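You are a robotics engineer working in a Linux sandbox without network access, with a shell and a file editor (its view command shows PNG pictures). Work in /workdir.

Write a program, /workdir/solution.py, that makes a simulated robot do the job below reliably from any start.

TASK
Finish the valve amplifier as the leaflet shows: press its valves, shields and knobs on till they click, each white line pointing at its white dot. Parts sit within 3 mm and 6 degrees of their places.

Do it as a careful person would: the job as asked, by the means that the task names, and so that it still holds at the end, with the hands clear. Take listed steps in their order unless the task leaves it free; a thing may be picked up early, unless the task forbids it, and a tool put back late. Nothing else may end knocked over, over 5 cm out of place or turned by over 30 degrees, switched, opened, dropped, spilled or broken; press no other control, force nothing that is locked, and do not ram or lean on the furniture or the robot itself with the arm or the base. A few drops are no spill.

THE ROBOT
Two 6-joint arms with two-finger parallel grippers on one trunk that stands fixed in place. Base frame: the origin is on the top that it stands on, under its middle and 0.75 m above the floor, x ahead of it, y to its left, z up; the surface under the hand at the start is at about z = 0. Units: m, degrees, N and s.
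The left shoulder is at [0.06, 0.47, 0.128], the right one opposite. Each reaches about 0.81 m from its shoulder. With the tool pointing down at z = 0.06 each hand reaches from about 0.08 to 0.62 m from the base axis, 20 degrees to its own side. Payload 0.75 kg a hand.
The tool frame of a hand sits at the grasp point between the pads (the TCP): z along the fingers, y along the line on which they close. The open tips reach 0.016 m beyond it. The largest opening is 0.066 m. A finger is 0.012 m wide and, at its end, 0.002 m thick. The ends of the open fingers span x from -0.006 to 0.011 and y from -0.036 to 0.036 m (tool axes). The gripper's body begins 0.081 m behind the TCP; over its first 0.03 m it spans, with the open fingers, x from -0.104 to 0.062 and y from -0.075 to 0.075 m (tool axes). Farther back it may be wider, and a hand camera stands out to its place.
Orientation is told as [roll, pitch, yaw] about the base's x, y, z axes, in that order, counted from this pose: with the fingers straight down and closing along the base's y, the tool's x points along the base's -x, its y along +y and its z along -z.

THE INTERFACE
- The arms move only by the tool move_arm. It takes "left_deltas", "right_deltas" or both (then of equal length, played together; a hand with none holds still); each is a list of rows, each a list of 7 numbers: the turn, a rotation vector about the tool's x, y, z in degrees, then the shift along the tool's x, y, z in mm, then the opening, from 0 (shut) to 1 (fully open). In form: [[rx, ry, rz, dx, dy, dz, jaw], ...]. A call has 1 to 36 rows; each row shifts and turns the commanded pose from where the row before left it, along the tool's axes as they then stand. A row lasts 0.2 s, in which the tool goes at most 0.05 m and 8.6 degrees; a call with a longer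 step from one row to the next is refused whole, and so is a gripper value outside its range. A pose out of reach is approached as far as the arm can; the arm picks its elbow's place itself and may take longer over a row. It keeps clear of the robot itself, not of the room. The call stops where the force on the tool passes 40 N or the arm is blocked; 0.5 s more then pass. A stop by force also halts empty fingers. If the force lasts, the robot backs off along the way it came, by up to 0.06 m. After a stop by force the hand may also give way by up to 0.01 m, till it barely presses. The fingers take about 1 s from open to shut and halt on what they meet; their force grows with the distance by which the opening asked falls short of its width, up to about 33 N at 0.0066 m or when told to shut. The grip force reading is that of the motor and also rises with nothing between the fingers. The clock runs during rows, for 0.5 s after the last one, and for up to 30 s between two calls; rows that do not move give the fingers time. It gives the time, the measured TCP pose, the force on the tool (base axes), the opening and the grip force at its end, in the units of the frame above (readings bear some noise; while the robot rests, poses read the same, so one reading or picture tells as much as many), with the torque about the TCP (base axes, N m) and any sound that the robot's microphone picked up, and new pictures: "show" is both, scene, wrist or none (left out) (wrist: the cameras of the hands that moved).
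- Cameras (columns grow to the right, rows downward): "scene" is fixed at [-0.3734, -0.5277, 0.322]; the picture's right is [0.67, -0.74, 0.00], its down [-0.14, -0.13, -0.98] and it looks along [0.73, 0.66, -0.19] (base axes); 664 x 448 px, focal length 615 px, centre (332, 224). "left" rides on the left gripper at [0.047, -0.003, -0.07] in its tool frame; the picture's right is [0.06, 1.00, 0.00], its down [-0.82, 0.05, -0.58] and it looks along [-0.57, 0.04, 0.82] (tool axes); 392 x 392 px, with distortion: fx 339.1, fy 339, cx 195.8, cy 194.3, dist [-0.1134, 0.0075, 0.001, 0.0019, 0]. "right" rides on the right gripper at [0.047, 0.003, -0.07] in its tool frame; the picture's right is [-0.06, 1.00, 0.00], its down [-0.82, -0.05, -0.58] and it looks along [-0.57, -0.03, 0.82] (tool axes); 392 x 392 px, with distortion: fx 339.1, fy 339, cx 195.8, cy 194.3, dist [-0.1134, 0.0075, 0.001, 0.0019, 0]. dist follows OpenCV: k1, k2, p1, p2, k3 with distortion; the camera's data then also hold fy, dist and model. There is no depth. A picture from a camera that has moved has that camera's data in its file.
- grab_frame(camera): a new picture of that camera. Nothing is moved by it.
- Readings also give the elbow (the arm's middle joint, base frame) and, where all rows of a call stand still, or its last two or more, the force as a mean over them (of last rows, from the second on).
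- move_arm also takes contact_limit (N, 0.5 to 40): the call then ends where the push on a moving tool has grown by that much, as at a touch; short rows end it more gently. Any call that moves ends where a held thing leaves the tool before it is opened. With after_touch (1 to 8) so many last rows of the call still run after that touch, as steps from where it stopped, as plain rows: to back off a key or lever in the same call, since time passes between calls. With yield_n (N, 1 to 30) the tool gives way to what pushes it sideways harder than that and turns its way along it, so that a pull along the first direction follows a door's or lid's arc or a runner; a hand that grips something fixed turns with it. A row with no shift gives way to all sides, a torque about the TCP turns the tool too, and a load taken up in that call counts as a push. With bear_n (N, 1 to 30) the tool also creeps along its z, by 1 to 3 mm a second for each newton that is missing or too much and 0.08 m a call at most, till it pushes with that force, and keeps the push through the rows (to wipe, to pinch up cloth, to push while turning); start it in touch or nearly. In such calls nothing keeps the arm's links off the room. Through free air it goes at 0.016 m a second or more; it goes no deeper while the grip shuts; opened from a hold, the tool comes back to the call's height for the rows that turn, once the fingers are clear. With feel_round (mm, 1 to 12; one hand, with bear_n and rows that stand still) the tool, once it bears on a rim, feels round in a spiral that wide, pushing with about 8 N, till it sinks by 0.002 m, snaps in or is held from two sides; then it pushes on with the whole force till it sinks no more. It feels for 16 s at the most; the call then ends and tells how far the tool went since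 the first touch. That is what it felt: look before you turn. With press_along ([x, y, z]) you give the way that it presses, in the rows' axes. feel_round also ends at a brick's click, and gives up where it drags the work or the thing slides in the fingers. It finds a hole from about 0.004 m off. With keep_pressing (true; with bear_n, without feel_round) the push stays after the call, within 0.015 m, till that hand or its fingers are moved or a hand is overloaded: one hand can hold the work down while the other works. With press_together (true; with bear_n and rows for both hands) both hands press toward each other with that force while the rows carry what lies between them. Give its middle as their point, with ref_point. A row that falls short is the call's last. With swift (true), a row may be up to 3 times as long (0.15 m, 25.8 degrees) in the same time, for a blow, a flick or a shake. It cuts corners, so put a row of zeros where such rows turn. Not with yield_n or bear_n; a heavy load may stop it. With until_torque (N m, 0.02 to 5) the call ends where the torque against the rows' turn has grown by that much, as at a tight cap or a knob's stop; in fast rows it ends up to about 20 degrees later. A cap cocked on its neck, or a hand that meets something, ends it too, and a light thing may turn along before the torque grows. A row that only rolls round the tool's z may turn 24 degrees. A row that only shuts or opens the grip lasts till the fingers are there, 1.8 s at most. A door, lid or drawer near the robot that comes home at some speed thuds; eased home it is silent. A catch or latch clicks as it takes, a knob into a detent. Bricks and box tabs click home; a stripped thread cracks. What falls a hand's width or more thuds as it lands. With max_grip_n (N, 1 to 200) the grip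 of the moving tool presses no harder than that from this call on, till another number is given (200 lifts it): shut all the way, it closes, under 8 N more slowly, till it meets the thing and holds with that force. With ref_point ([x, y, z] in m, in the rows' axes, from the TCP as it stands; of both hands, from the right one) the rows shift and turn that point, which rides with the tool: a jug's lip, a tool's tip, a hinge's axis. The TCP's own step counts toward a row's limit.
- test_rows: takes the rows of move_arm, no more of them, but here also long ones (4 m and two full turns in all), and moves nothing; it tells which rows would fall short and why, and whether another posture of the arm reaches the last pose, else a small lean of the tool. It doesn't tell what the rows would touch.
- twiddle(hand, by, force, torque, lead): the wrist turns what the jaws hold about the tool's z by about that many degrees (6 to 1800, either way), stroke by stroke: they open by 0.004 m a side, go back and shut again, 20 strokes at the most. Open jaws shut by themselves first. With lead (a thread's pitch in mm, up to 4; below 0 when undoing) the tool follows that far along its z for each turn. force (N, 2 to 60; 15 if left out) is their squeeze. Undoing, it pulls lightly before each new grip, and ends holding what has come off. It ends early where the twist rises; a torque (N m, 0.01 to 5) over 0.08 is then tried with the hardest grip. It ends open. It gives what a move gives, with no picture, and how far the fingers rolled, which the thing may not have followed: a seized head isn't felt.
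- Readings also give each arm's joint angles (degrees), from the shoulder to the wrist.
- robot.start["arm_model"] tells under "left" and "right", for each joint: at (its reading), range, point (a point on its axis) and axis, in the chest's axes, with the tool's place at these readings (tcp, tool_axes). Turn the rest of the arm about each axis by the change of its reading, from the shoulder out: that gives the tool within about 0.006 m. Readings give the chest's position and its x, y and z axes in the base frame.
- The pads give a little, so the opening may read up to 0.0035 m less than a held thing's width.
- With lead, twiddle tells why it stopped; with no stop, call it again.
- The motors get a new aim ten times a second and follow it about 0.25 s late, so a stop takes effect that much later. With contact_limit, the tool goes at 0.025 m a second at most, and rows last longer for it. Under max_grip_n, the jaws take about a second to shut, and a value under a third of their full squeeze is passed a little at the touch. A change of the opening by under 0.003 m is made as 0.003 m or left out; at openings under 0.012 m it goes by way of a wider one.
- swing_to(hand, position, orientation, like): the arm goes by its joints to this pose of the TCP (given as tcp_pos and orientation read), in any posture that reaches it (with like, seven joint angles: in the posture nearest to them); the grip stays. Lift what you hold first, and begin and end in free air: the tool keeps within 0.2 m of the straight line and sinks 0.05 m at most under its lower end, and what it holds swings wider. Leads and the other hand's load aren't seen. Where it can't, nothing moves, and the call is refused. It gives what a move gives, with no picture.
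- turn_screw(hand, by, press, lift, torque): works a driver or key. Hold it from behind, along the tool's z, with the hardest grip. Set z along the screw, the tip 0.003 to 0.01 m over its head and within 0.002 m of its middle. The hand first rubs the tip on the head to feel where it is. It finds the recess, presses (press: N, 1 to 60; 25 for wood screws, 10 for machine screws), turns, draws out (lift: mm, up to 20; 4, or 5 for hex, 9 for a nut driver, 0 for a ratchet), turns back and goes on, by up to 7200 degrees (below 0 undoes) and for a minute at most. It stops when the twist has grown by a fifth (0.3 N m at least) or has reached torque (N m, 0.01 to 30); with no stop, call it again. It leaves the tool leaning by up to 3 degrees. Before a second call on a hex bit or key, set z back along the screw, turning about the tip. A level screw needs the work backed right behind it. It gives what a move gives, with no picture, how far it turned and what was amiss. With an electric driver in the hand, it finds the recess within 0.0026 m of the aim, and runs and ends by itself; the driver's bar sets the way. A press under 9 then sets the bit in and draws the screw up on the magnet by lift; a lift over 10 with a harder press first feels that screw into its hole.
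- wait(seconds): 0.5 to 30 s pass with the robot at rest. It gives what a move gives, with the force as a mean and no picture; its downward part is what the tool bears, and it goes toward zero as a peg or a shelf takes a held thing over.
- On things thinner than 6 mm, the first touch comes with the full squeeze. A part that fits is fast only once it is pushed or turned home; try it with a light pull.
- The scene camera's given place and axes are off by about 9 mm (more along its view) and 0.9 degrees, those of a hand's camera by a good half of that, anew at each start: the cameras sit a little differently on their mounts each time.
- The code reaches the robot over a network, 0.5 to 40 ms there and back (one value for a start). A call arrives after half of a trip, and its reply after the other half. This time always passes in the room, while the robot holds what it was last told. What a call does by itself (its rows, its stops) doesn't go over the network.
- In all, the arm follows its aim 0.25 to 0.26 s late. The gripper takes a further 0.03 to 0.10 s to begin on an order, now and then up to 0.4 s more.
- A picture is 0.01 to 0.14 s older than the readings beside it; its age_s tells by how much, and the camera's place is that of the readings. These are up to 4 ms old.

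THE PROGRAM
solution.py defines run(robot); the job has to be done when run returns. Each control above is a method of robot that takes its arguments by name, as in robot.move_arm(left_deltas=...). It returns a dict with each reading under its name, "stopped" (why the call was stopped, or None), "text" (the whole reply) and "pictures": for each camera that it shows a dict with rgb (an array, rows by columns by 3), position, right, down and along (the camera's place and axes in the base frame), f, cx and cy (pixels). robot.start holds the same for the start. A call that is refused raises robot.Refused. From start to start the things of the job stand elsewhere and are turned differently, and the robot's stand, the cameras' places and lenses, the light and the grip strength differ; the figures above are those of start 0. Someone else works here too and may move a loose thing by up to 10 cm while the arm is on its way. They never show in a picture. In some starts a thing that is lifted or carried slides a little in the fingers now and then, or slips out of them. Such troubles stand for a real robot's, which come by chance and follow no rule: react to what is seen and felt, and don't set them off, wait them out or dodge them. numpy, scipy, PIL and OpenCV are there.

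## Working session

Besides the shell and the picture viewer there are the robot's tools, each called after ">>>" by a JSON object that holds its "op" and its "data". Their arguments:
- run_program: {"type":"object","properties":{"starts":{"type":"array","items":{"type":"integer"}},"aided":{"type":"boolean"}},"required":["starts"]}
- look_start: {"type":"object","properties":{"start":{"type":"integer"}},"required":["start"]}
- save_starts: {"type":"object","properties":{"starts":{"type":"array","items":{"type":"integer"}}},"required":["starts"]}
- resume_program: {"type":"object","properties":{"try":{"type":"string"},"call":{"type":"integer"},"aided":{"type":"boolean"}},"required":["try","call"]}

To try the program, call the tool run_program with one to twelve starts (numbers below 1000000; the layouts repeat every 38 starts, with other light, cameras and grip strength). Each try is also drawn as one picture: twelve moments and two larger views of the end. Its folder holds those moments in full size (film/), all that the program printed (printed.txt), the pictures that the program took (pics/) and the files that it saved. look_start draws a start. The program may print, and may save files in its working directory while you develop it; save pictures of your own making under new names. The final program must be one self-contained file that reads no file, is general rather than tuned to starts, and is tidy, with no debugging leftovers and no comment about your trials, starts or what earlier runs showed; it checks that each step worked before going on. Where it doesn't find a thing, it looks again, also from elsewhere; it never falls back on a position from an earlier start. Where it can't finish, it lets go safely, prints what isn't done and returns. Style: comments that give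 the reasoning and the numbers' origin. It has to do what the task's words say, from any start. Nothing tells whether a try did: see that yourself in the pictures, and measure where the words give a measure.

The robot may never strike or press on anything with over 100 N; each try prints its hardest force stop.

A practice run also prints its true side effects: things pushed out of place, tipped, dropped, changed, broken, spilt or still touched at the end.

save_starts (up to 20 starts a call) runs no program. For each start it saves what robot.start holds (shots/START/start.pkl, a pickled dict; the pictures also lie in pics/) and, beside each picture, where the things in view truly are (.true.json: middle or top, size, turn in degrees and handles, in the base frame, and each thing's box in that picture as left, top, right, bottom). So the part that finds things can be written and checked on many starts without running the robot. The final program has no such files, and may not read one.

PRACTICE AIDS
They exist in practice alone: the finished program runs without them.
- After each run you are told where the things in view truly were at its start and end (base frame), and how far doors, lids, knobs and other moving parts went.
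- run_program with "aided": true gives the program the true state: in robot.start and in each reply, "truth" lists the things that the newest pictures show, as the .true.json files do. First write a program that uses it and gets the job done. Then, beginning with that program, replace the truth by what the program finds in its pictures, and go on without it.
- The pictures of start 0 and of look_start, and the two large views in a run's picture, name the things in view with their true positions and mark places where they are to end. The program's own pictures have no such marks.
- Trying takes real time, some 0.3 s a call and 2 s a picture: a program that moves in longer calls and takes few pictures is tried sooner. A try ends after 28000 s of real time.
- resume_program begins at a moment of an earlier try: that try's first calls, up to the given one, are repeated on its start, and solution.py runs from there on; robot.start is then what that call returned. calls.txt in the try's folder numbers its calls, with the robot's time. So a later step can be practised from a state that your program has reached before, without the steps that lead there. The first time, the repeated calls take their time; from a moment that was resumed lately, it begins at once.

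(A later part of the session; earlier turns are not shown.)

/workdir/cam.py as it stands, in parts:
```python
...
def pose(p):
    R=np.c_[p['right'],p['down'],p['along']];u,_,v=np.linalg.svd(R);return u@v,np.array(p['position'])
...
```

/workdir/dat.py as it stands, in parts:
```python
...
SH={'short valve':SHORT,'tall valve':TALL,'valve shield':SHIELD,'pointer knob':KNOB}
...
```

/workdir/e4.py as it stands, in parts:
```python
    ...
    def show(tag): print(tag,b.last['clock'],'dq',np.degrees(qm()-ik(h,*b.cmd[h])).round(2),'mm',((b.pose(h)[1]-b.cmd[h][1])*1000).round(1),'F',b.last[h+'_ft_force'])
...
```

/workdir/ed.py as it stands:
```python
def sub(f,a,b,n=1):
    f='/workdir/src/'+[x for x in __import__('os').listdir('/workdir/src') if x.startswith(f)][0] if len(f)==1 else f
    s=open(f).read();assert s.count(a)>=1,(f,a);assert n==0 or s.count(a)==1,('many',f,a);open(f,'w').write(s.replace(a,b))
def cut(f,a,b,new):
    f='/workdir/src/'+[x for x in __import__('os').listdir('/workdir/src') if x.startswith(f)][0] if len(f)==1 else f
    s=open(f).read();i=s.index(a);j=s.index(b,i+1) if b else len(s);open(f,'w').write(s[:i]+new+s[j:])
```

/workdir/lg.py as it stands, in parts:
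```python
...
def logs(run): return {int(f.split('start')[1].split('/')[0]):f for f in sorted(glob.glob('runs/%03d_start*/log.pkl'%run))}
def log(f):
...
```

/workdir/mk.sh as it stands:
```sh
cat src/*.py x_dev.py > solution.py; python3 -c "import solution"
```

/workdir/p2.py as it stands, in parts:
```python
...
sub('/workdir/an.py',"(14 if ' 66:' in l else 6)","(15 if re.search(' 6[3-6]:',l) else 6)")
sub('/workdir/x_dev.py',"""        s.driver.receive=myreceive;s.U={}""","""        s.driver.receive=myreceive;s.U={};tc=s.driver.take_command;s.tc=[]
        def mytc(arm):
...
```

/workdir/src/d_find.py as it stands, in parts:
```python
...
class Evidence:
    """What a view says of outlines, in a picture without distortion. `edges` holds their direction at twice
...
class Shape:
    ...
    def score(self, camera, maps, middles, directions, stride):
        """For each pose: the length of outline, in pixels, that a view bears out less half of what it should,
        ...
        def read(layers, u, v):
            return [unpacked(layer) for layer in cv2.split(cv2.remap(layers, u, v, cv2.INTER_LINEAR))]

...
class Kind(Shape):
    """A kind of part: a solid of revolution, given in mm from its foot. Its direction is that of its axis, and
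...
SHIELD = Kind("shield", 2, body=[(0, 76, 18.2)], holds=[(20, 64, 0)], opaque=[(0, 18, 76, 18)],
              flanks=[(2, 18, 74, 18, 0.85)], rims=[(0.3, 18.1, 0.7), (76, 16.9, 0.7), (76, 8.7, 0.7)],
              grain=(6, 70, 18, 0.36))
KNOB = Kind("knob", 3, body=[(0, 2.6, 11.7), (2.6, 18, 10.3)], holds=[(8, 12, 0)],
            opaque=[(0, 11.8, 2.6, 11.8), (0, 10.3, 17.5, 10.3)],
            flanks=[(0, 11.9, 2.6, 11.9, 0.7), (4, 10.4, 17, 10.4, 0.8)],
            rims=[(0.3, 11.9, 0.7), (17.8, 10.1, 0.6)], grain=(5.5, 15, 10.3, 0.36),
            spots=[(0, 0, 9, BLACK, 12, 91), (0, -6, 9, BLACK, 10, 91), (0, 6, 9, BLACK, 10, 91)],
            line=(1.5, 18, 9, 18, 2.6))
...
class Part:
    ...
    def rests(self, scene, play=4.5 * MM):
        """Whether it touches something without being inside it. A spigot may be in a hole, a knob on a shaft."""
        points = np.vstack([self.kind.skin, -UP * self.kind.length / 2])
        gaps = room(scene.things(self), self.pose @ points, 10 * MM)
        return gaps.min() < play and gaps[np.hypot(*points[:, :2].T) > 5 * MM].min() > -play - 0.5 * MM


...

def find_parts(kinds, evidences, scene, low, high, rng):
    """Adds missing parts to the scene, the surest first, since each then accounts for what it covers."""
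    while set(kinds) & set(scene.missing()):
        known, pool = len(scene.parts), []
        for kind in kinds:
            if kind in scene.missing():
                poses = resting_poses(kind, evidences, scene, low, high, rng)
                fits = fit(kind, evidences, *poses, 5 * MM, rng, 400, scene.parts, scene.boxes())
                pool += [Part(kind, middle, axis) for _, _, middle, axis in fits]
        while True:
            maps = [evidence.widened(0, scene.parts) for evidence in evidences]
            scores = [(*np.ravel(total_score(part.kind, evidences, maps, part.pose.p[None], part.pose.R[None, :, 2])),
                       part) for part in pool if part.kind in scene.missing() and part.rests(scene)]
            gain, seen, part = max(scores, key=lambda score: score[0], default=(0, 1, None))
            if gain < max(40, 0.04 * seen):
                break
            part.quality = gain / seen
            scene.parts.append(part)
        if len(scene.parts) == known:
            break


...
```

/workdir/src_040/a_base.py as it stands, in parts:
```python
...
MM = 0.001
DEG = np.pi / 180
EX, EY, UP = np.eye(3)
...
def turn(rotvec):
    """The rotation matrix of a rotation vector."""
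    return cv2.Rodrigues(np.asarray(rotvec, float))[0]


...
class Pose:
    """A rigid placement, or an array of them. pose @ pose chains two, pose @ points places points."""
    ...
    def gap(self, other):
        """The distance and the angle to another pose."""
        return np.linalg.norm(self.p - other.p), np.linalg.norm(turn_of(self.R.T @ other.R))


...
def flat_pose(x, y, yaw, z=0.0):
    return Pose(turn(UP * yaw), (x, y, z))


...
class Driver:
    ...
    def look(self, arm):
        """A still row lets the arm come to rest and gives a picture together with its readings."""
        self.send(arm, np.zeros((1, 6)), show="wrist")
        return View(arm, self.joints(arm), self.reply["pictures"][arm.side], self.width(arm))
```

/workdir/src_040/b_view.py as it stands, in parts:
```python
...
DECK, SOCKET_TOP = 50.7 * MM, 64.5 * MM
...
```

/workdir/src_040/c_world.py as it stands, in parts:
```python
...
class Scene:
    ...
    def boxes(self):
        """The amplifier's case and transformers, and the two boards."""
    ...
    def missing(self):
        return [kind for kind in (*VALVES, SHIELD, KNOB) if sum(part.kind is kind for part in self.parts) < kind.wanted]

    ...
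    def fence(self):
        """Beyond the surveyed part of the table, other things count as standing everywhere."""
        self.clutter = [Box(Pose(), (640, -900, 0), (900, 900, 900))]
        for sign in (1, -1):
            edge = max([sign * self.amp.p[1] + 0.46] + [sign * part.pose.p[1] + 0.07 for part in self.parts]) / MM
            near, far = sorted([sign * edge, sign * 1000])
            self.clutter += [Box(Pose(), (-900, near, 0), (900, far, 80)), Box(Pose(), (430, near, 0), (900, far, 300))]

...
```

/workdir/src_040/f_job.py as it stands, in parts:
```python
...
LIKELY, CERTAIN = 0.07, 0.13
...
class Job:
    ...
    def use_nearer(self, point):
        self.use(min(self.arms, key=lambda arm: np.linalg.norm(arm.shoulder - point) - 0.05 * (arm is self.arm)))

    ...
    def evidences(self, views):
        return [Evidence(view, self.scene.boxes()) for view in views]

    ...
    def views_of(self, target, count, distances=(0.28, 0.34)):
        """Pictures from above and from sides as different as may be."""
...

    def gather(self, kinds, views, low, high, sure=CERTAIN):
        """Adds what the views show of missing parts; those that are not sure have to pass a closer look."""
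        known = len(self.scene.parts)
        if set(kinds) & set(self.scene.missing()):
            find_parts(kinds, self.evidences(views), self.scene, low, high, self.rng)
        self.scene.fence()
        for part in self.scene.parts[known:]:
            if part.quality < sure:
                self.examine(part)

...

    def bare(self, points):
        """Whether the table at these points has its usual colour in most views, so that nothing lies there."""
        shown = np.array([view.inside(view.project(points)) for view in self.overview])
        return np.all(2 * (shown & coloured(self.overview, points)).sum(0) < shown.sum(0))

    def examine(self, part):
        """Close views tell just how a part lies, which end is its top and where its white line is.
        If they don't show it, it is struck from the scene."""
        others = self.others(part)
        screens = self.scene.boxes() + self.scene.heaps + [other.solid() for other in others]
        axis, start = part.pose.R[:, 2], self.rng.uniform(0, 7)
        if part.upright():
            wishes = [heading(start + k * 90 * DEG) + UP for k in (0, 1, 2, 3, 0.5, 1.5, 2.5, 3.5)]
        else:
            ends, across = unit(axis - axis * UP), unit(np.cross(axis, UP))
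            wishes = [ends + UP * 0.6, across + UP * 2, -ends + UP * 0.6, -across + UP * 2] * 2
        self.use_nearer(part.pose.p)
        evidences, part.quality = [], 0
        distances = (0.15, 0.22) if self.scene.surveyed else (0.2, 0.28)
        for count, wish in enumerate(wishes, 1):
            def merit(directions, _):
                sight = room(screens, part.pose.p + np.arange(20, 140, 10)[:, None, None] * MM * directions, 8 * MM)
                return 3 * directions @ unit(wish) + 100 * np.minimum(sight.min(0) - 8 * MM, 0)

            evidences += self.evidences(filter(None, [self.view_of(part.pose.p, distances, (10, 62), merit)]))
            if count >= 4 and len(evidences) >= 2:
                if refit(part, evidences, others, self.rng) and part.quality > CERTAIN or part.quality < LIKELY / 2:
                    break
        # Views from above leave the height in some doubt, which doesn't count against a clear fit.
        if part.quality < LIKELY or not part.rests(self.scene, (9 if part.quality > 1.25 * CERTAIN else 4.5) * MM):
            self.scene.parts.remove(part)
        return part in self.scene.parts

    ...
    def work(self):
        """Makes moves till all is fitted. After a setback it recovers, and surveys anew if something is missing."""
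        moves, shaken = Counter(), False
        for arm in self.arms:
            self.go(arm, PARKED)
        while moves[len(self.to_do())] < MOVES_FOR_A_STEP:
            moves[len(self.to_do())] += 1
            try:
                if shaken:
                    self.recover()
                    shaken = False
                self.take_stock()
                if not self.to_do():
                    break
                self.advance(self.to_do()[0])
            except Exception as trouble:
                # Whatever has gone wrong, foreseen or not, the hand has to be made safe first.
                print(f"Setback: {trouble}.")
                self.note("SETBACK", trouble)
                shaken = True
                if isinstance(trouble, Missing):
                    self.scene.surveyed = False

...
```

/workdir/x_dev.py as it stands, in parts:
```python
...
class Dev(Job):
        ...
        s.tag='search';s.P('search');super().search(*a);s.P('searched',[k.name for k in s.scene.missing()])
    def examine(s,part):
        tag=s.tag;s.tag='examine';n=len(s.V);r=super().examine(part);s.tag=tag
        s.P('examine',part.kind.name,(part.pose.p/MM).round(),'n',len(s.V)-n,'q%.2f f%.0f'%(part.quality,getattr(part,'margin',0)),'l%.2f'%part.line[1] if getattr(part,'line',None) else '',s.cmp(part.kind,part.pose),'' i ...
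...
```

```bash
cd /workdir && python3 - <<'E'
import sys; sys.path.insert(0,'/workdir')
from ed import *
sub('d','''def find_parts(kinds, evidences, scene, low, high, rng):
    """Adds missing parts to the scene, the surest first, since each then accounts for what it covers."""
''','''def find_parts(kinds, evidences, scene, low, high, rng, lenience):
    """Adds missing parts to the scene, the surest first, since each then accounts for what it covers.
    Their quality has to be 0.04, less the lenience."""
''')
sub('d','''            gain, seen, part = max(scores, key=lambda score: score[0], default=(0, 1, None))
            if gain < max(40, 0.04 * seen):
''','''            gain, seen, part = max(scores, key=lambda score: score[0] + lenience * score[1], default=(0, 1, None))
            if gain + lenience * seen < max(40, 0.04 * seen):
''')
cut('f','    def gather(self, kinds','    def bare(self','''    def gather(self, kinds, views, low, high, sure=CERTAIN, lenience=0.0):
        """Adds what the views show of missing parts; those that are not sure have to pass a closer look.
        Gives the ones that have failed it."""
        known = len(self.scene.parts)
        if set(kinds) & set(self.scene.missing()):
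            find_parts(kinds, self.evidences(views), self.scene, low, high, self.rng, lenience)
        self.scene.fence()
        return [part for part in self.scene.parts[known:] if part.quality < sure and not self.examine(part, LIKELY)]

    def search(self, kind, near):
        """Looks closely at one patch of the table after another for a part that the survey didn't show.
        It may also have fallen on the foam or the amplifier."""
        scene, faint = self.scene, []
        patches = [np.array([x, scene.amp.p[1] + k * 0.15, 0]) for x in (0.17, 0.31, 0.45) for k in range(-3, 4)]
        for patch in sorted(patches, key=lambda patch: np.linalg.norm(patch - near)):
            if kind in scene.missing():
                self.use_nearer(patch)
                views = self.views_of(patch + UP * 30 * MM, 6, (0.22, 0.28))
                faint += self.gather([kind], views, patch - [0.11, 0.11, 0], patch + [0.11, 0.11, DECK], np.inf, 0.06)
        # In deep shade glass hardly shows, so where nothing is likely the best of the faint fits is believed.
        for part in sorted(faint, key=lambda part: -part.quality):
            if kind in scene.missing() and part.quality > 0 and part.rests(scene):
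                scene.parts.append(part)
                scene.fence()

''')
sub('f','''    def examine(self, part):
        """Close views tell just how a part lies, which end is its top and where its white line is.
        If they don't show it, it is struck from the scene."""
        others = self.others(part)
''','''    def examine(self, part, least=None):
        """Close views tell just how a part lies, which end is its top and where its white line is. If they don't
        show it with the least quality, or else about as well as before, it is struck from the scene."""
        others, least = self.others(part), least or min(LIKELY, part.quality - 0.06)
''')
sub('f','''and part.quality > CERTAIN or part.quality < LIKELY / 2:''','''and part.quality > CERTAIN or part.quality < least - 0.07:''')
sub('f','''        if part.quality < LIKELY or not part.rests(''','''        if part.quality < least or not part.rests(''')
sub('f','''                if isinstance(trouble, Missing):
                    self.scene.surveyed = False''','''                if isinstance(trouble, Missing) or any(part.quality < LIKELY and not part.fitted
                                                       for part in self.scene.parts):
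                    self.scene.surveyed = False''')
sub('f','''After a setback it recovers, and surveys anew if something is missing."""''','''After a setback it recovers, and surveys anew if a part is missing or faint."""''')
sub('/workdir/x_dev.py','''    def examine(s,part):
        tag=s.tag;s.tag='examine';n=len(s.V);r=super().examine(part);''','''    def examine(s,part,*a):
        tag=s.tag;s.tag='examine';n=len(s.V);r=super().examine(part,*a);''')
E
sh mk.sh; awk 'length>120' src/*.py
cat > t73.py <<'E'
# survey recall on logs, with and without the penetration filter
exec(open('lg.py').read())
import sys,time
np.set_printoptions(precision=0,suppress=True,linewidth=200)
sunk=Kind.sunk
for run in eval(sys.argv[1]):
  for s,f in logs(run).items():
    arms,sc,V=log(f);S=[v for v in V if v.tag=='survey'][:32];y=sc.amp.p[1];o=[]
    T={}
    for v in S:
        for t in v.truth:
            if t['name'] in SH:
                c=v.G@np.array(t['centre'])
                if not any(k[0] is SH[t['name']] and np.linalg.norm(c-p)<.01 for k,p in T.items()): T[SH[t['name']],len(T)]=c
    t=[t for v in S for t in v.truth if t['name']=='valve board']
    if t: 
        b=S[0].G@flat_pose(*t[0]['centre'][:2],t[0]['yaw']*DEG);sc.valve_board=min((b@Pose(turn(UP*k*np.pi/2)) for k in range(4)),key=lambda p:p.gap(sc.valve_board)[1])
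    for mode in (0,1):
        Kind.sunk=sunk if mode else lambda s,a,m,d:np.zeros(len(m));rng=np.random.default_rng(1);sc.parts=[];t0=time.time()
        for kinds,side,lo,hi in((VALVES,'left',.05,.45),((SHIELD,KNOB),'right',-.42,-.05)):
            find_parts(kinds,[Evidence(v,sc.boxes()) for v in S if v.arm.side==side],sc,(.08,y+lo,0),(.54,y+hi,8*MM),rng,0)
        bad=[p for p in sc.parts if not any(k[0] is p.kind and np.linalg.norm(c-p.pose.p)<.012 for k,c in T.items())]
        o.append('%d%s %.0fs'%(len(sc.parts)-len(bad),''.join(' !%s%.2f'%(p.kind.name[:3],p.quality) for p in bad),time.time()-t0))
    print(run,s,' | '.join(o),flush=True)
E
export OMP_NUM_THREADS=1 OPENBLAS_NUM_THREADS=1; (timeout 1500 python3 t73.py "[36,38]" > v/t73a.txt 2>&1 &) ; (timeout 1500 python3 t73.py "[35,37]" > v/t73b.txt 2>&1 &); sleep 570; cat v/t73a.txt v/t73b.txt
```

```text
        """Makes moves till all is fitted. After a setback it recovers, and surveys anew if a part is missing or faint."""
36 11 9 22s | 9 24s
36 15 9 22s | 9 23s
36 16 9 22s | 9 22s
36 18 9 23s | 9 22s
36 2 9 19s | 9 22s
36 20 8 22s | 9 29s
36 21 9 25s | 9 24s
36 3 9 20s | 9 21s
36 4 9 24s | 9 23s
36 6 9 27s | 9 22s
36 8 9 20s | 9 21s
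36 9 9 18s | 9 19s
35 10 9 25s | 9 26s
35 13 9 23s | 9 24s
35 17 9 21s | 9 23s
35 19 9 21s | 9 21s
35 2 9 21s | 9 21s
35 27 9 23s | 9 27s
35 28 9 25s | 9 23s
35 29 9 21s | 9 23s
35 36 9 27s | 9 25s
35 5 9 27s | 9 21s
35 7 9 18s | 9 18s
35 8 9 19s | 9 21s
```

```bash
cd /workdir && python3 - <<'E'
import sys; sys.path.insert(0,'/workdir')
from ed import *
sub('f','''After a setback it recovers, and surveys anew if a part is missing or faint."""''','''After a setback it recovers, and looks anew for missing or faint parts."""''')
E
awk 'length>120' src/*.py; sleep 500; tail -n +13 v/t73a.txt; tail -n +13 v/t73b.txt
```

```text
38 37 9 19s | 9 24s
38 39 9 23s | 9 27s
38 40 9 24s | 9 26s
38 46 9 22s | 9 20s
38 48 9 22s | 9 19s
38 52 9 22s | 9 23s
38 55 9 23s | 9 20s
38 59 9 21s | 9 24s
38 63 9 20s | 9 18s
38 64 9 21s | 9 17s
38 65 9 24s | 9 24s
38 66 9 25s | 9 23s
37 18 9 23s | 9 24s
37 22 9 27s | 9 26s
37 23 9 22s | 9 22s
37 24 9 26s | 9 26s
37 25 9 18s | 9 20s
37 26 9 22s | 9 21s
37 30 9 20s | 9 20s
37 31 9 24s | 9 23s
37 32 8 23s | 8 25s
37 33 9 21s | 9 21s
37 34 9 19s | 9 19s
37 35 9 22s | 9 22s
```

```bash
cd /workdir && sh mk.sh && cat an.py | head -40
```

```text
# compact anomalies: an.py run [starts]
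import sys,glob,re
run=int(sys.argv[1]);want=list(map(int,sys.argv[2:]))
for f in sorted(glob.glob('runs/%03d_start*/log.txt'%run),key=lambda f:int(f.split('start')[1].split('/')[0])):
    s=int(f.split('start')[1].split('/')[0])
    if want and s not in want: continue
    L=open(f).read().split('\n');keep=set()
    for i,l in enumerate(L):
        if re.search('SETBACK|Traceback|Error',l):
            j=max([k for k in range(i) if ' plan ' in L[k]] or [i]);keep|={j,i-1,i} if 'not where' not in l else {i-1,i}
        if re.search('STOP|HEARD|MOVED|AMP SHIFT|UNSEEN|MISSING|search|NONE|END|RESYNC',l): keep.add(i)
        m=re.search(r'plan .* c([\d.]+) r(-?[\d.]+)',l)
        if m and (float(m[1])>16 or float(m[2])<1.5): keep.add(i)
        m=re.search(r'knob miss (-?[\d.]+)',l)
        if m and abs(float(m[1]))>2.5: keep.add(i)
        if len(re.findall(r' -?\d+:-?[\d.]+',l))>(15 if re.search(' 6[3-6]:',l) else 6): keep.add(i)
        m=re.search(r'  put .* y(-?[\d.]+)',l)
        if m and abs(float(m[1]))>3.2: keep.add(i)
    print('== start',s,'moves',sum(' put ' in l for l in L),'slid',sum('SLID' in l for l in L))
    for i in sorted(keep): print(L[i][:330])
```

>>> {"op": "run_program", "data": {"starts": [116,153,154,162,128,131,141,142], "aided": true}}

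```text
start 116: the program ran to its end; ended at 4071 s after 1889 calls; force stops 0; side effects: none; picture: runs/042_start116/film.png
truly, at the start (base frame, m): valve amplifier middle [0.313, 0.022, 0.051], turned -180.0 degrees; short valve middle [0.242, 0.382, 0.015], turned 179.0 degrees; short valve middle [0.255, 0.185, 0.02], turned -49.0 degrees; tall valve middle [0.471, 0.342, 0.015], turned 5.0 degrees; tall valve middle [0.366, 0.129, 0.015], turned 90.0 degrees; valve shield middle [0.345, -0.128, 0.046], turned -90.0 degrees; valve shield middle [0.323, -0.192, 0.027], turned 87.0 degrees; pointer knob middle [0.198, -0.164, 0.011], turned -89.0 degrees; pointer knob middle [0.283, -0.146, 0.017], turned 170.0 degrees; pointer knob middle [0.262, -0.198, 0.017], turned 89.0 degrees; knob board middle [0.295, -0.162, 0.004], turned -90.0 degrees; valve board middle [0.295, 0.265, 0.012], turned -90.0 degrees; red plug middle [0.262, -0.291, 0.007], turned 90.0 degrees; red patch lead middle [0.392, -0.312, 0.003]; red plug middle [0.262, -0.333, 0.007], turned 90.0 degrees; amplifier leaflet middle [0.578, 0.03, 0.133], turned -84.0 degrees
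truly, at the end (base frame, m): valve amplifier middle [0.313, 0.022, 0.051], turned -180.0 degrees; tall valve middle [0.287, 0.023, 0.099], turned -179.0 degrees; tall valve middle [0.238, 0.023, 0.099], turned 179.0 degrees; valve shield middle [0.338, 0.024, 0.088], turned 106.0 degrees; valve shield middle [0.388, 0.024, 0.088], turned -69.0 degrees; pointer knob middle [0.251, 0.081, 0.061], turned -180.0 degrees; pointer knob middle [0.313, 0.082, 0.061], turned -162.0 degrees; pointer knob middle [0.375, 0.082, 0.061], turned -180.0 degrees; synthesizer tune knob middle [0.358, -0.496, 0.064], turned to 135.0 degrees (shut 0.0, open 270.0); synthesizer speed knob middle [0.358, -0.552, 0.064], turned to 135.0 degrees (shut 0.0, open 270.0); synthesizer decay knob middle [0.358, -0.608, 0.064], turned to 135.0 degrees (shut 0.0, open 270.0); patch synthesizer middle [0.302, -0.58, 0.029], turned -90.0 degrees; orange t-shirt middle [0.384, 0.519, 0.034], its own corners (two of the hem, then the upper outer ends) [[0.464, 0.523, 0.001], [0.393, 0.511, 0.001], [0.331, 0.614, 0.001], [0.438, 0.458, 0.001]], the middle of its top edge [0.304, 0.531, 0.01], 17% lying open; green plug middle [0.262, -0.416, 0.007], turned 90.0 degrees; green plug middle [0.262, -0.374, 0.007], turned 90.0 degrees; synthesizer level knob middle [0.358, -0.664, 0.064], turned to 135.0 degrees (shut 0.0, open 270.0)
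truly, parts that move: synthesizer tune knob turns from 0 (shut) to 270 (open) degrees: 135 at the start, 135 to 135 on the way, 135 at the end; synthesizer speed knob turns from 0 (shut) to 270 (open) degrees: 135 at the start, 135 to 135 on the way, 135 at the end; synthesizer decay knob turns from 0 (shut) to 270 (open) degrees: 135 at the start, 135 to 135 on the way, 135 at the end; synthesizer level knob turns from 0 (shut) to 270 (open) degrees: 135 at the start, 135 to 135 on the way, 135 at the end
Setback: the hand met something on its way down.
Setback: the hand met something on its way down.
Not certain: a knob's line may be off its dot.
END fitted 9 cpu 542 MB 420

start 153: the program ran to its end; ended at 2387 s after 1192 calls; force stops 0; side effects: none; picture: runs/042_start153/film.png
truly, at the start (base frame, m): valve amplifier middle [0.305, 0.05, 0.051], turned -90.0 degrees; short valve middle [0.218, 0.381, 0.015], turned 97.0 degrees; short valve middle [0.279, 0.187, 0.015], turned -82.0 degrees; tall valve middle [0.33, 0.296, 0.058], turned -90.0 degrees; tall valve middle [0.345, 0.18, 0.049], turned 75.0 degrees; valve shield middle [0.373, -0.128, 0.026], turned 3.0 degrees; valve shield middle [0.319, -0.218, 0.027], turned 65.0 degrees; pointer knob middle [0.232, -0.122, 0.017], turned -92.0 degrees; pointer knob middle [0.285, -0.084, 0.011], turned 177.0 degrees; pointer knob middle [0.207, -0.188, 0.017], turned -43.0 degrees; valve board middle [0.295, 0.265, 0.012], turned -90.0 degrees; knob board middle [0.286, -0.163, 0.004], turned -92.0 degrees; amplifier leaflet middle [0.574, 0.167, 0.133], turned -87.0 degrees; red plug middle [0.262, -0.291, 0.007], turned 90.0 degrees; red patch lead middle [0.391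, -0.312, 0.003]; red plug middle [0.262, -0.333, 0.007], turned 90.0 degrees
truly, at the end (base frame, m): valve amplifier middle [0.305, 0.05, 0.051], turned -90.0 degrees; short valve middle [0.303, 0.125, 0.086], turned -90.0 degrees; tall valve middle [0.303, 0.024, 0.099], turned -89.0 degrees; tall valve middle [0.303, -0.025, 0.099], turned -90.0 degrees; valve shield middle [0.303, 0.125, 0.088], turned -40.0 degrees; valve shield middle [0.303, 0.075, 0.088], turned -165.0 degrees; pointer knob middle [0.245, 0.112, 0.061], turned -90.0 degrees; pointer knob middle [0.245, -0.012, 0.061], turned -90.0 degrees; pointer knob middle [0.245, 0.05, 0.061], turned -90.0 degrees; synthesizer tune knob middle [0.358, -0.496, 0.064], turned to 135.0 degrees (shut 0.0, open 270.0); synthesizer speed knob middle [0.358, -0.552, 0.064], turned to 135.0 degrees (shut 0.0, open 270.0); synthesizer decay knob middle [0.358, -0.608, 0.064], turned to 135.0 degrees (shut 0.0, open 270.0); patch synthesizer middle [0.302, -0.58, 0.029], turned -90.0 degrees; orange t-shirt middle [0.385, 0.519, 0.034], its own corners (two of the hem, then the upper outer ends) [[0.464, 0.523, 0.001], [0.394, 0.511, 0.001], [0.331, 0.614, 0.001], [0.438, 0.457, 0.001]], the middle of its top edge [0.304, 0.531, 0.01], 17% lying open; green plug middle [0.262, -0.416, 0.007], turned 90.0 degrees; green plug middle [0.262, -0.374, 0.007], turned 90.0 degrees
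truly, parts that move: synthesizer tune knob turns from 0 (shut) to 270 (open) degrees: 135 at the start, 135 to 135 on the way, 135 at the end; synthesizer speed knob turns from 0 (shut) to 270 (open) degrees: 135 at the start, 135 to 135 on the way, 135 at the end; synthesizer decay knob turns from 0 (shut) to 270 (open) degrees: 135 at the start, 135 to 135 on the way, 135 at the end
END fitted 9 cpu 301 MB 440

start 154: the program ran to its end; ended at 3523 s after 1610 calls; force stops 0; side effects: none; picture: runs/042_start154/film.png
truly, at the start (base frame, m): valve amplifier middle [0.313, 0.022, 0.051], turned -180.0 degrees; short valve middle [0.242, 0.382, 0.015], turned 179.0 degrees; short valve middle [0.255, 0.185, 0.02], turned -49.0 degrees; tall valve middle [0.471, 0.342, 0.015], turned 5.0 degrees; tall valve middle [0.366, 0.129, 0.015], turned 90.0 degrees; valve shield middle [0.345, -0.128, 0.046], turned -90.0 degrees; valve shield middle [0.323, -0.192, 0.027], turned 87.0 degrees; pointer knob middle [0.198, -0.164, 0.011], turned -89.0 degrees; pointer knob middle [0.283, -0.146, 0.017], turned 170.0 degrees; pointer knob middle [0.262, -0.198, 0.017], turned 89.0 degrees; knob board middle [0.295, -0.162, 0.004], turned -90.0 degrees; valve board middle [0.295, 0.265, 0.012], turned -90.0 degrees; red patch lead middle [0.392, -0.312, 0.003]; amplifier leaflet middle [0.578, 0.03, 0.133], turned -84.0 degrees; green plug middle [0.262, -0.374, 0.007], turned 90.0 degrees; green patch lead middle [0.392, -0.394, 0.003]
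truly, at the end (base frame, m): valve amplifier middle [0.313, 0.022, 0.051], turned -180.0 degrees; tall valve middle [0.287, 0.023, 0.099], turned -180.0 degrees; tall valve middle [0.238, 0.023, 0.099], turned -179.0 degrees; valve shield middle [0.338, 0.024, 0.088], turned 77.0 degrees; valve shield middle [0.388, 0.024, 0.088], turned -77.0 degrees; pointer knob middle [0.251, 0.081, 0.061], turned -180.0 degrees; pointer knob middle [0.313, 0.082, 0.061], turned -180.0 degrees; pointer knob middle [0.375, 0.082, 0.061], turned -179.0 degrees; synthesizer tune knob middle [0.358, -0.496, 0.064], turned to 135.0 degrees (shut 0.0, open 270.0); synthesizer speed knob middle [0.358, -0.552, 0.064], turned to 135.0 degrees (shut 0.0, open 270.0); synthesizer decay knob middle [0.358, -0.608, 0.064], turned to 135.0 degrees (shut 0.0, open 270.0); patch synthesizer middle [0.302, -0.58, 0.029], turned -90.0 degrees; orange t-shirt middle [0.384, 0.519, 0.034], its own corners (two of the hem, then the upper outer ends) [[0.464, 0.523, 0.001], [0.393, 0.511, 0.001], [0.331, 0.614, 0.001], [0.438, 0.458, 0.001]], the middle of its top edge [0.304, 0.531, 0.01], 17% lying open; green plug middle [0.262, -0.416, 0.007], turned 90.0 degrees; green plug middle [0.262, -0.374, 0.007], turned 90.0 degrees; synthesizer level knob middle [0.358, -0.664, 0.064], turned to 135.0 degrees (shut 0.0, open 270.0)
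truly, parts that move: synthesizer tune knob turns from 0 (shut) to 270 (open) degrees: 135 at the start, 135 to 135 on the way, 135 at the end; synthesizer speed knob turns from 0 (shut) to 270 (open) degrees: 135 at the start, 135 to 135 on the way, 135 at the end; synthesizer decay knob turns from 0 (shut) to 270 (open) degrees: 135 at the start, 135 to 135 on the way, 135 at the end; synthesizer level knob turns from 0 (shut) to 270 (open) degrees: 135 at the start, 135 to 135 on the way, 135 at the end
Setback: a short valve has slipped out.
END fitted 9 cpu 492 MB 435

start 162: the program ran to its end; ended at 1930 s after 952 calls; force stops 0; side effects: none; picture: runs/042_start162/film.png
truly, at the start (base frame, m): valve amplifier middle [0.305, 0.05, 0.051], turned -90.0 degrees; short valve middle [0.268, 0.298, 0.045], turned -92.0 degrees; short valve middle [0.266, 0.236, 0.045], turned -92.0 degrees; tall valve middle [0.343, 0.345, 0.015], turned -102.0 degrees; tall valve middle [0.326, 0.187, 0.015], turned -94.0 degrees; valve shield middle [0.353, -0.118, 0.026], turned 165.0 degrees; valve shield middle [0.351, -0.229, 0.026], turned -22.0 degrees; pointer knob middle [0.218, -0.121, 0.017], turned -50.0 degrees; pointer knob middle [0.283, -0.147, 0.017], turned -173.0 degrees; pointer knob middle [0.232, -0.191, 0.017], turned -115.0 degrees; valve board middle [0.302, 0.266, 0.012], turned -92.0 degrees; amplifier leaflet middle [0.564, 0.125, 0.133], turned -86.0 degrees; knob board middle [0.288, -0.171, 0.004], turned -81.0 degrees; red plug middle [0.262, -0.291, 0.007], turned 90.0 degrees; red plug middle [0.262, -0.333, 0.007], turned 90.0 degrees; red patch lead middle [0.391, -0.312, 0.003]
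truly, at the end (base frame, m): valve amplifier middle [0.305, 0.05, 0.051], turned -90.0 degrees; short valve middle [0.303, 0.125, 0.086], turned -89.0 degrees; short valve middle [0.303, 0.075, 0.086], turned -90.0 degrees; tall valve middle [0.303, -0.025, 0.099], turned -88.0 degrees; tall valve middle [0.303, 0.024, 0.099], turned -89.0 degrees; valve shield middle [0.303, 0.075, 0.088], turned 73.0 degrees; valve shield middle [0.303, 0.125, 0.088], turned -21.0 degrees; pointer knob middle [0.245, 0.112, 0.061], turned -87.0 degrees; pointer knob middle [0.245, -0.012, 0.061], turned -90.0 degrees; pointer knob middle [0.245, 0.05, 0.061], turned -90.0 degrees; synthesizer tune knob middle [0.358, -0.496, 0.064], turned to 135.0 degrees (shut 0.0, open 270.0); synthesizer speed knob middle [0.358, -0.552, 0.064], turned to 135.0 degrees (shut 0.0, open 270.0); synthesizer decay knob middle [0.358, -0.608, 0.064], turned to 135.0 degrees (shut 0.0, open 270.0); patch synthesizer middle [0.302, -0.58, 0.029], turned -90.0 degrees; orange t-shirt middle [0.385, 0.519, 0.034], its own corners (two of the hem, then the upper outer ends) [[0.464, 0.523, 0.001], [0.394, 0.511, 0.001], [0.331, 0.614, 0.001], [0.438, 0.457, 0.001]], the middle of its top edge [0.304, 0.531, 0.01], 17% lying open; green plug middle [0.262, -0.416, 0.007], turned 90.0 degrees
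truly, parts that move: synthesizer tune knob turns from 0 (shut) to 270 (open) degrees: 135 at the start, 135 to 135 on the way, 135 at the end; synthesizer speed knob turns from 0 (shut) to 270 (open) degrees: 135 at the start, 135 to 135 on the way, 135 at the end; synthesizer decay knob turns from 0 (shut) to 270 (open) degrees: 135 at the start, 135 to 135 on the way, 135 at the end
END fitted 9 cpu 289 MB 427

start 128: the program ran to its end; ended at 2286 s after 1111 calls; force stops 0; side effects: none; picture: runs/042_start128/film.png
truly, at the start (base frame, m): valve amplifier middle [0.305, 0.05, 0.051], turned -90.0 degrees; short valve middle [0.232, 0.359, 0.015], turned 106.0 degrees; short valve middle [0.248, 0.18, 0.015], turned -102.0 degrees; tall valve middle [0.33, 0.296, 0.058], turned -90.0 degrees; tall valve middle [0.33, 0.234, 0.058], turned -90.0 degrees; valve shield middle [0.345, -0.128, 0.046], turned -90.0 degrees; valve shield middle [0.469, -0.243, 0.019], turned 162.0 degrees; pointer knob middle [0.257, -0.107, 0.017], turned -29.0 degrees; pointer knob middle [0.302, -0.086, 0.013], turned 79.0 degrees; pointer knob middle [0.246, -0.158, 0.017], turned -11.0 degrees; valve board middle [0.295, 0.265, 0.012], turned -90.0 degrees; amplifier leaflet middle [0.542, 0.157, 0.133], turned -98.0 degrees; knob board middle [0.295, -0.162, 0.004], turned -90.0 degrees; red plug middle [0.262, -0.291, 0.007], turned 90.0 degrees; red plug middle [0.262, -0.333, 0.007], turned 90.0 degrees; red patch lead middle [0.391, -0.312, 0.003]
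truly, at the end (base frame, m): valve amplifier middle [0.305, 0.05, 0.051], turned -90.0 degrees; short valve middle [0.303, 0.125, 0.086], turned -90.0 degrees; short valve middle [0.303, 0.075, 0.086], turned -90.0 degrees; tall valve middle [0.303, 0.024, 0.099], turned -90.0 degrees; tall valve middle [0.303, -0.025, 0.099], turned -89.0 degrees; valve shield middle [0.303, 0.075, 0.088], turned -180.0 degrees; valve shield middle [0.303, 0.125, 0.088], turned -100.0 degrees; pointer knob middle [0.245, 0.05, 0.061], turned -90.0 degrees; pointer knob middle [0.245, -0.012, 0.061], turned -90.0 degrees; pointer knob middle [0.245, 0.112, 0.061], turned -90.0 degrees; synthesizer tune knob middle [0.358, -0.496, 0.064], turned to 135.0 degrees (shut 0.0, open 270.0); synthesizer speed knob middle [0.358, -0.552, 0.064], turned to 135.0 degrees (shut 0.0, open 270.0); synthesizer decay knob middle [0.358, -0.608, 0.064], turned to 135.0 degrees (shut 0.0, open 270.0); patch synthesizer middle [0.302, -0.58, 0.029], turned -90.0 degrees; orange t-shirt middle [0.385, 0.519, 0.034], its own corners (two of the hem, then the upper outer ends) [[0.464, 0.523, 0.001], [0.394, 0.511, 0.001], [0.331, 0.614, 0.001], [0.438, 0.457, 0.001]], the middle of its top edge [0.304, 0.531, 0.01], 17% lying open; green plug middle [0.262, -0.416, 0.007], turned 90.0 degrees
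truly, parts that move: synthesizer tune knob turns from 0 (shut) to 270 (open) degrees: 135 at the start, 135 to 135 on the way, 135 at the end; synthesizer speed knob turns from 0 (shut) to 270 (open) degrees: 135 at the start, 135 to 135 on the way, 135 at the end; synthesizer decay knob turns from 0 (shut) to 270 (open) degrees: 135 at the start, 135 to 135 on the way, 135 at the end
Setback: a knob is not where it was.
Setback: the hand met something on its way down.
Setback: the hand met something on its way down.
END fitted 9 cpu 261 MB 421

start 131: the program ran to its end; ended at 2016 s after 1000 calls; force stops 0; side effects: none; picture: runs/042_start131/film.png
truly, at the start (base frame, m): valve amplifier middle [0.305, 0.05, 0.051], turned -90.0 degrees; short valve middle [0.26, 0.296, 0.045], turned -90.0 degrees; short valve middle [0.158, 0.233, 0.015], turned 26.0 degrees; tall valve middle [0.478, 0.293, 0.015], turned -3.0 degrees; tall valve middle [0.318, 0.182, 0.015], turned -101.0 degrees; valve shield middle [0.306, -0.102, 0.026], turned 163.0 degrees; valve shield middle [0.346, -0.233, 0.025], turned -25.0 degrees; pointer knob middle [0.224, -0.099, 0.017], turned 42.0 degrees; pointer knob middle [0.283, -0.162, 0.017], turned -90.0 degrees; pointer knob middle [0.223, -0.192, 0.017], turned 13.0 degrees; knob board middle [0.295, -0.162, 0.004], turned -90.0 degrees; valve board middle [0.295, 0.265, 0.012], turned -90.0 degrees; red plug middle [0.262, -0.291, 0.007], turned 90.0 degrees; red patch lead middle [0.392, -0.312, 0.003]; red plug middle [0.262, -0.333, 0.007], turned 90.0 degrees; amplifier leaflet middle [0.579, -0.018, 0.133], turned -97.0 degrees
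truly, at the end (base frame, m): valve amplifier middle [0.305, 0.05, 0.051], turned -90.0 degrees; short valve middle [0.303, 0.125, 0.086], turned -90.0 degrees; short valve middle [0.303, 0.075, 0.086], turned -90.0 degrees; tall valve middle [0.303, 0.024, 0.099], turned -90.0 degrees; tall valve middle [0.303, -0.025, 0.099], turned -90.0 degrees; valve shield middle [0.303, 0.075, 0.088], turned 41.0 degrees; valve shield middle [0.303, 0.125, 0.088], turned -16.0 degrees; pointer knob middle [0.245, -0.012, 0.061], turned -91.0 degrees; pointer knob middle [0.245, 0.112, 0.061], turned -90.0 degrees; pointer knob middle [0.245, 0.05, 0.061], turned -90.0 degrees; synthesizer tune knob middle [0.358, -0.496, 0.064], turned to 135.0 degrees (shut 0.0, open 270.0); synthesizer speed knob middle [0.358, -0.552, 0.064], turned to 135.0 degrees (shut 0.0, open 270.0); synthesizer decay knob middle [0.358, -0.608, 0.064], turned to 135.0 degrees (shut 0.0, open 270.0); patch synthesizer middle [0.302, -0.58, 0.029], turned -90.0 degrees; orange t-shirt middle [0.384, 0.519, 0.034], its own corners (two of the hem, then the upper outer ends) [[0.464, 0.523, 0.001], [0.393, 0.511, 0.001], [0.331, 0.614, 0.001], [0.438, 0.458, 0.001]], the middle of its top edge [0.304, 0.531, 0.01], 17% lying open; green plug middle [0.262, -0.416, 0.007], turned 90.0 degrees
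truly, parts that move: synthesizer tune knob turns from 0 (shut) to 270 (open) degrees: 135 at the start, 135 to 135 on the way, 135 at the end; synthesizer speed knob turns from 0 (shut) to 270 (open) degrees: 135 at the start, 135 to 135 on the way, 135 at the end; synthesizer decay knob turns from 0 (shut) to 270 (open) degrees: 135 at the start, 135 to 135 on the way, 135 at the end
END fitted 9 cpu 269 MB 406

start 141: the program ran to its end; ended at 2484 s after 1233 calls; force stops 0; side effects: none; picture: runs/042_start141/film.png
truly, at the start (base frame, m): valve amplifier middle [0.305, -0.05, 0.051], turned -90.0 degrees; short valve middle [0.153, 0.218, 0.015], turned 8.0 degrees; short valve middle [0.268, 0.086, 0.015], turned -91.0 degrees; tall valve middle [0.412, 0.245, 0.015], turned 101.0 degrees; tall valve middle [0.505, 0.138, 0.015], turned 5.0 degrees; valve shield middle [0.328, -0.24, 0.027], turned 162.0 degrees; valve shield middle [0.345, -0.334, 0.026], turned -102.0 degrees; pointer knob middle [0.274, -0.232, 0.017], turned 161.0 degrees; pointer knob middle [0.303, -0.186, 0.013], turned 13.0 degrees; pointer knob middle [0.22, -0.317, 0.017], turned 5.0 degrees; valve board middle [0.295, 0.165, 0.012], turned -90.0 degrees; knob board middle [0.292, -0.26, 0.004], turned -93.0 degrees; amplifier leaflet middle [0.548, -0.136, 0.133], turned -88.0 degrees; red plug middle [0.262, -0.391, 0.007], turned 90.0 degrees; red patch lead middle [0.392, -0.412, 0.003]; red plug middle [0.262, -0.433, 0.007], turned 90.0 degrees
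truly, at the end (base frame, m): valve amplifier middle [0.305, -0.05, 0.051], turned -90.0 degrees; short valve middle [0.303, -0.025, 0.086], turned -90.0 degrees; short valve middle [0.303, 0.025, 0.086], turned -90.0 degrees; tall valve middle [0.303, -0.076, 0.099], turned -91.0 degrees; tall valve middle [0.303, -0.125, 0.099], turned -88.0 degrees; valve shield middle [0.303, -0.025, 0.088], turned 61.0 degrees; valve shield middle [0.303, 0.025, 0.088], turned 45.0 degrees; pointer knob middle [0.245, -0.05, 0.061], turned -90.0 degrees; pointer knob middle [0.245, -0.112, 0.061], turned -91.0 degrees; pointer knob middle [0.245, 0.012, 0.061], turned -91.0 degrees; synthesizer tune knob middle [0.358, -0.596, 0.064], turned to 135.0 degrees (shut 0.0, open 270.0); green plug middle [0.262, -0.474, 0.007], turned 90.0 degrees; orange t-shirt middle [0.384, 0.419, 0.034], its own corners (two of the hem, then the upper outer ends) [[0.464, 0.423, 0.001], [0.393, 0.411, 0.001], [0.331, 0.514, 0.001], [0.438, 0.358, 0.001]], the middle of its top edge [0.304, 0.431, 0.01], 17% lying open; red plug middle [0.262, -0.433, 0.007], turned 90.0 degrees; green plug middle [0.262, -0.516, 0.007], turned 90.0 degrees; red plug middle [0.262, -0.391, 0.007], turned 90.0 degrees
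truly, parts that move: synthesizer tune knob turns from 0 (shut) to 270 (open) degrees: 135 at the start, 135 to 135 on the way, 135 at the end; synthesizer speed knob turns from 0 (shut) to 270 (open) degrees: 135 at the start, 135 to 135 on the way, 135 at the end; synthesizer decay knob turns from 0 (shut) to 270 (open) degrees: 135 at the start, 135 to 135 on the way, 135 at the end
END fitted 9 cpu 319 MB 415

start 142: the program ran to its end; ended at 2239 s after 1117 calls; force stops 0; side effects: none; picture: runs/042_start142/film.png
truly, at the start (base frame, m): valve amplifier middle [0.305, 0.05, 0.051], turned -90.0 degrees; short valve middle [0.26, 0.296, 0.045], turned -90.0 degrees; short valve middle [0.195, 0.238, 0.015], turned -173.0 degrees; tall valve middle [0.33, 0.296, 0.058], turned -90.0 degrees; tall valve middle [0.323, 0.185, 0.015], turned 87.0 degrees; valve shield middle [0.367, -0.127, 0.026], turned -119.0 degrees; valve shield middle [0.358, -0.209, 0.026], turned -61.0 degrees; pointer knob middle [0.242, -0.12, 0.017], turned 172.0 degrees; pointer knob middle [0.294, -0.072, 0.011], turned -172.0 degrees; pointer knob middle [0.275, -0.176, 0.017], turned -173.0 degrees; knob board middle [0.308, -0.162, 0.004], turned -77.0 degrees; valve board middle [0.295, 0.265, 0.012], turned -90.0 degrees; red plug middle [0.262, -0.291, 0.007], turned 90.0 degrees; amplifier leaflet middle [0.553, 0.064, 0.133], turned -93.0 degrees; red patch lead middle [0.391, -0.312, 0.003]; red plug middle [0.262, -0.333, 0.007], turned 90.0 degrees
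truly, at the end (base frame, m): valve amplifier middle [0.305, 0.05, 0.051], turned -90.0 degrees; short valve middle [0.303, 0.125, 0.086], turned -90.0 degrees; short valve middle [0.303, 0.075, 0.086], turned -90.0 degrees; tall valve middle [0.303, 0.024, 0.099], turned -90.0 degrees; tall valve middle [0.303, -0.025, 0.099], turned -90.0 degrees; valve shield middle [0.303, 0.075, 0.088], turned -152.0 degrees; valve shield middle [0.303, 0.125, 0.088], turned -177.0 degrees; pointer knob middle [0.245, 0.112, 0.061], turned -90.0 degrees; pointer knob middle [0.245, -0.012, 0.061], turned -90.0 degrees; pointer knob middle [0.245, 0.05, 0.061], turned -90.0 degrees; synthesizer tune knob middle [0.358, -0.496, 0.064], turned to 135.0 degrees (shut 0.0, open 270.0); synthesizer speed knob middle [0.358, -0.552, 0.064], turned to 135.0 degrees (shut 0.0, open 270.0); synthesizer decay knob middle [0.358, -0.608, 0.064], turned to 135.0 degrees (shut 0.0, open 270.0); orange t-shirt middle [0.385, 0.519, 0.034], its own corners (two of the hem, then the upper outer ends) [[0.464, 0.523, 0.001], [0.394, 0.511, 0.001], [0.331, 0.614, 0.001], [0.438, 0.457, 0.001]], the middle of its top edge [0.304, 0.531, 0.01], 17% lying open; patch synthesizer middle [0.302, -0.58, 0.029], turned -90.0 degrees; green plug middle [0.262, -0.416, 0.007], turned 90.0 degrees
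truly, parts that move: synthesizer tune knob turns from 0 (shut) to 270 (open) degrees: 135 at the start, 135 to 135 on the way, 135 at the end; synthesizer speed knob turns from 0 (shut) to 270 (open) degrees: 135 at the start, 135 to 135 on the way, 135 at the end; synthesizer decay knob turns from 0 (shut) to 270 (open) degrees: 135 at the start, 135 to 135 on the way, 135 at the end
END fitted 9 cpu 297 MB 397
```

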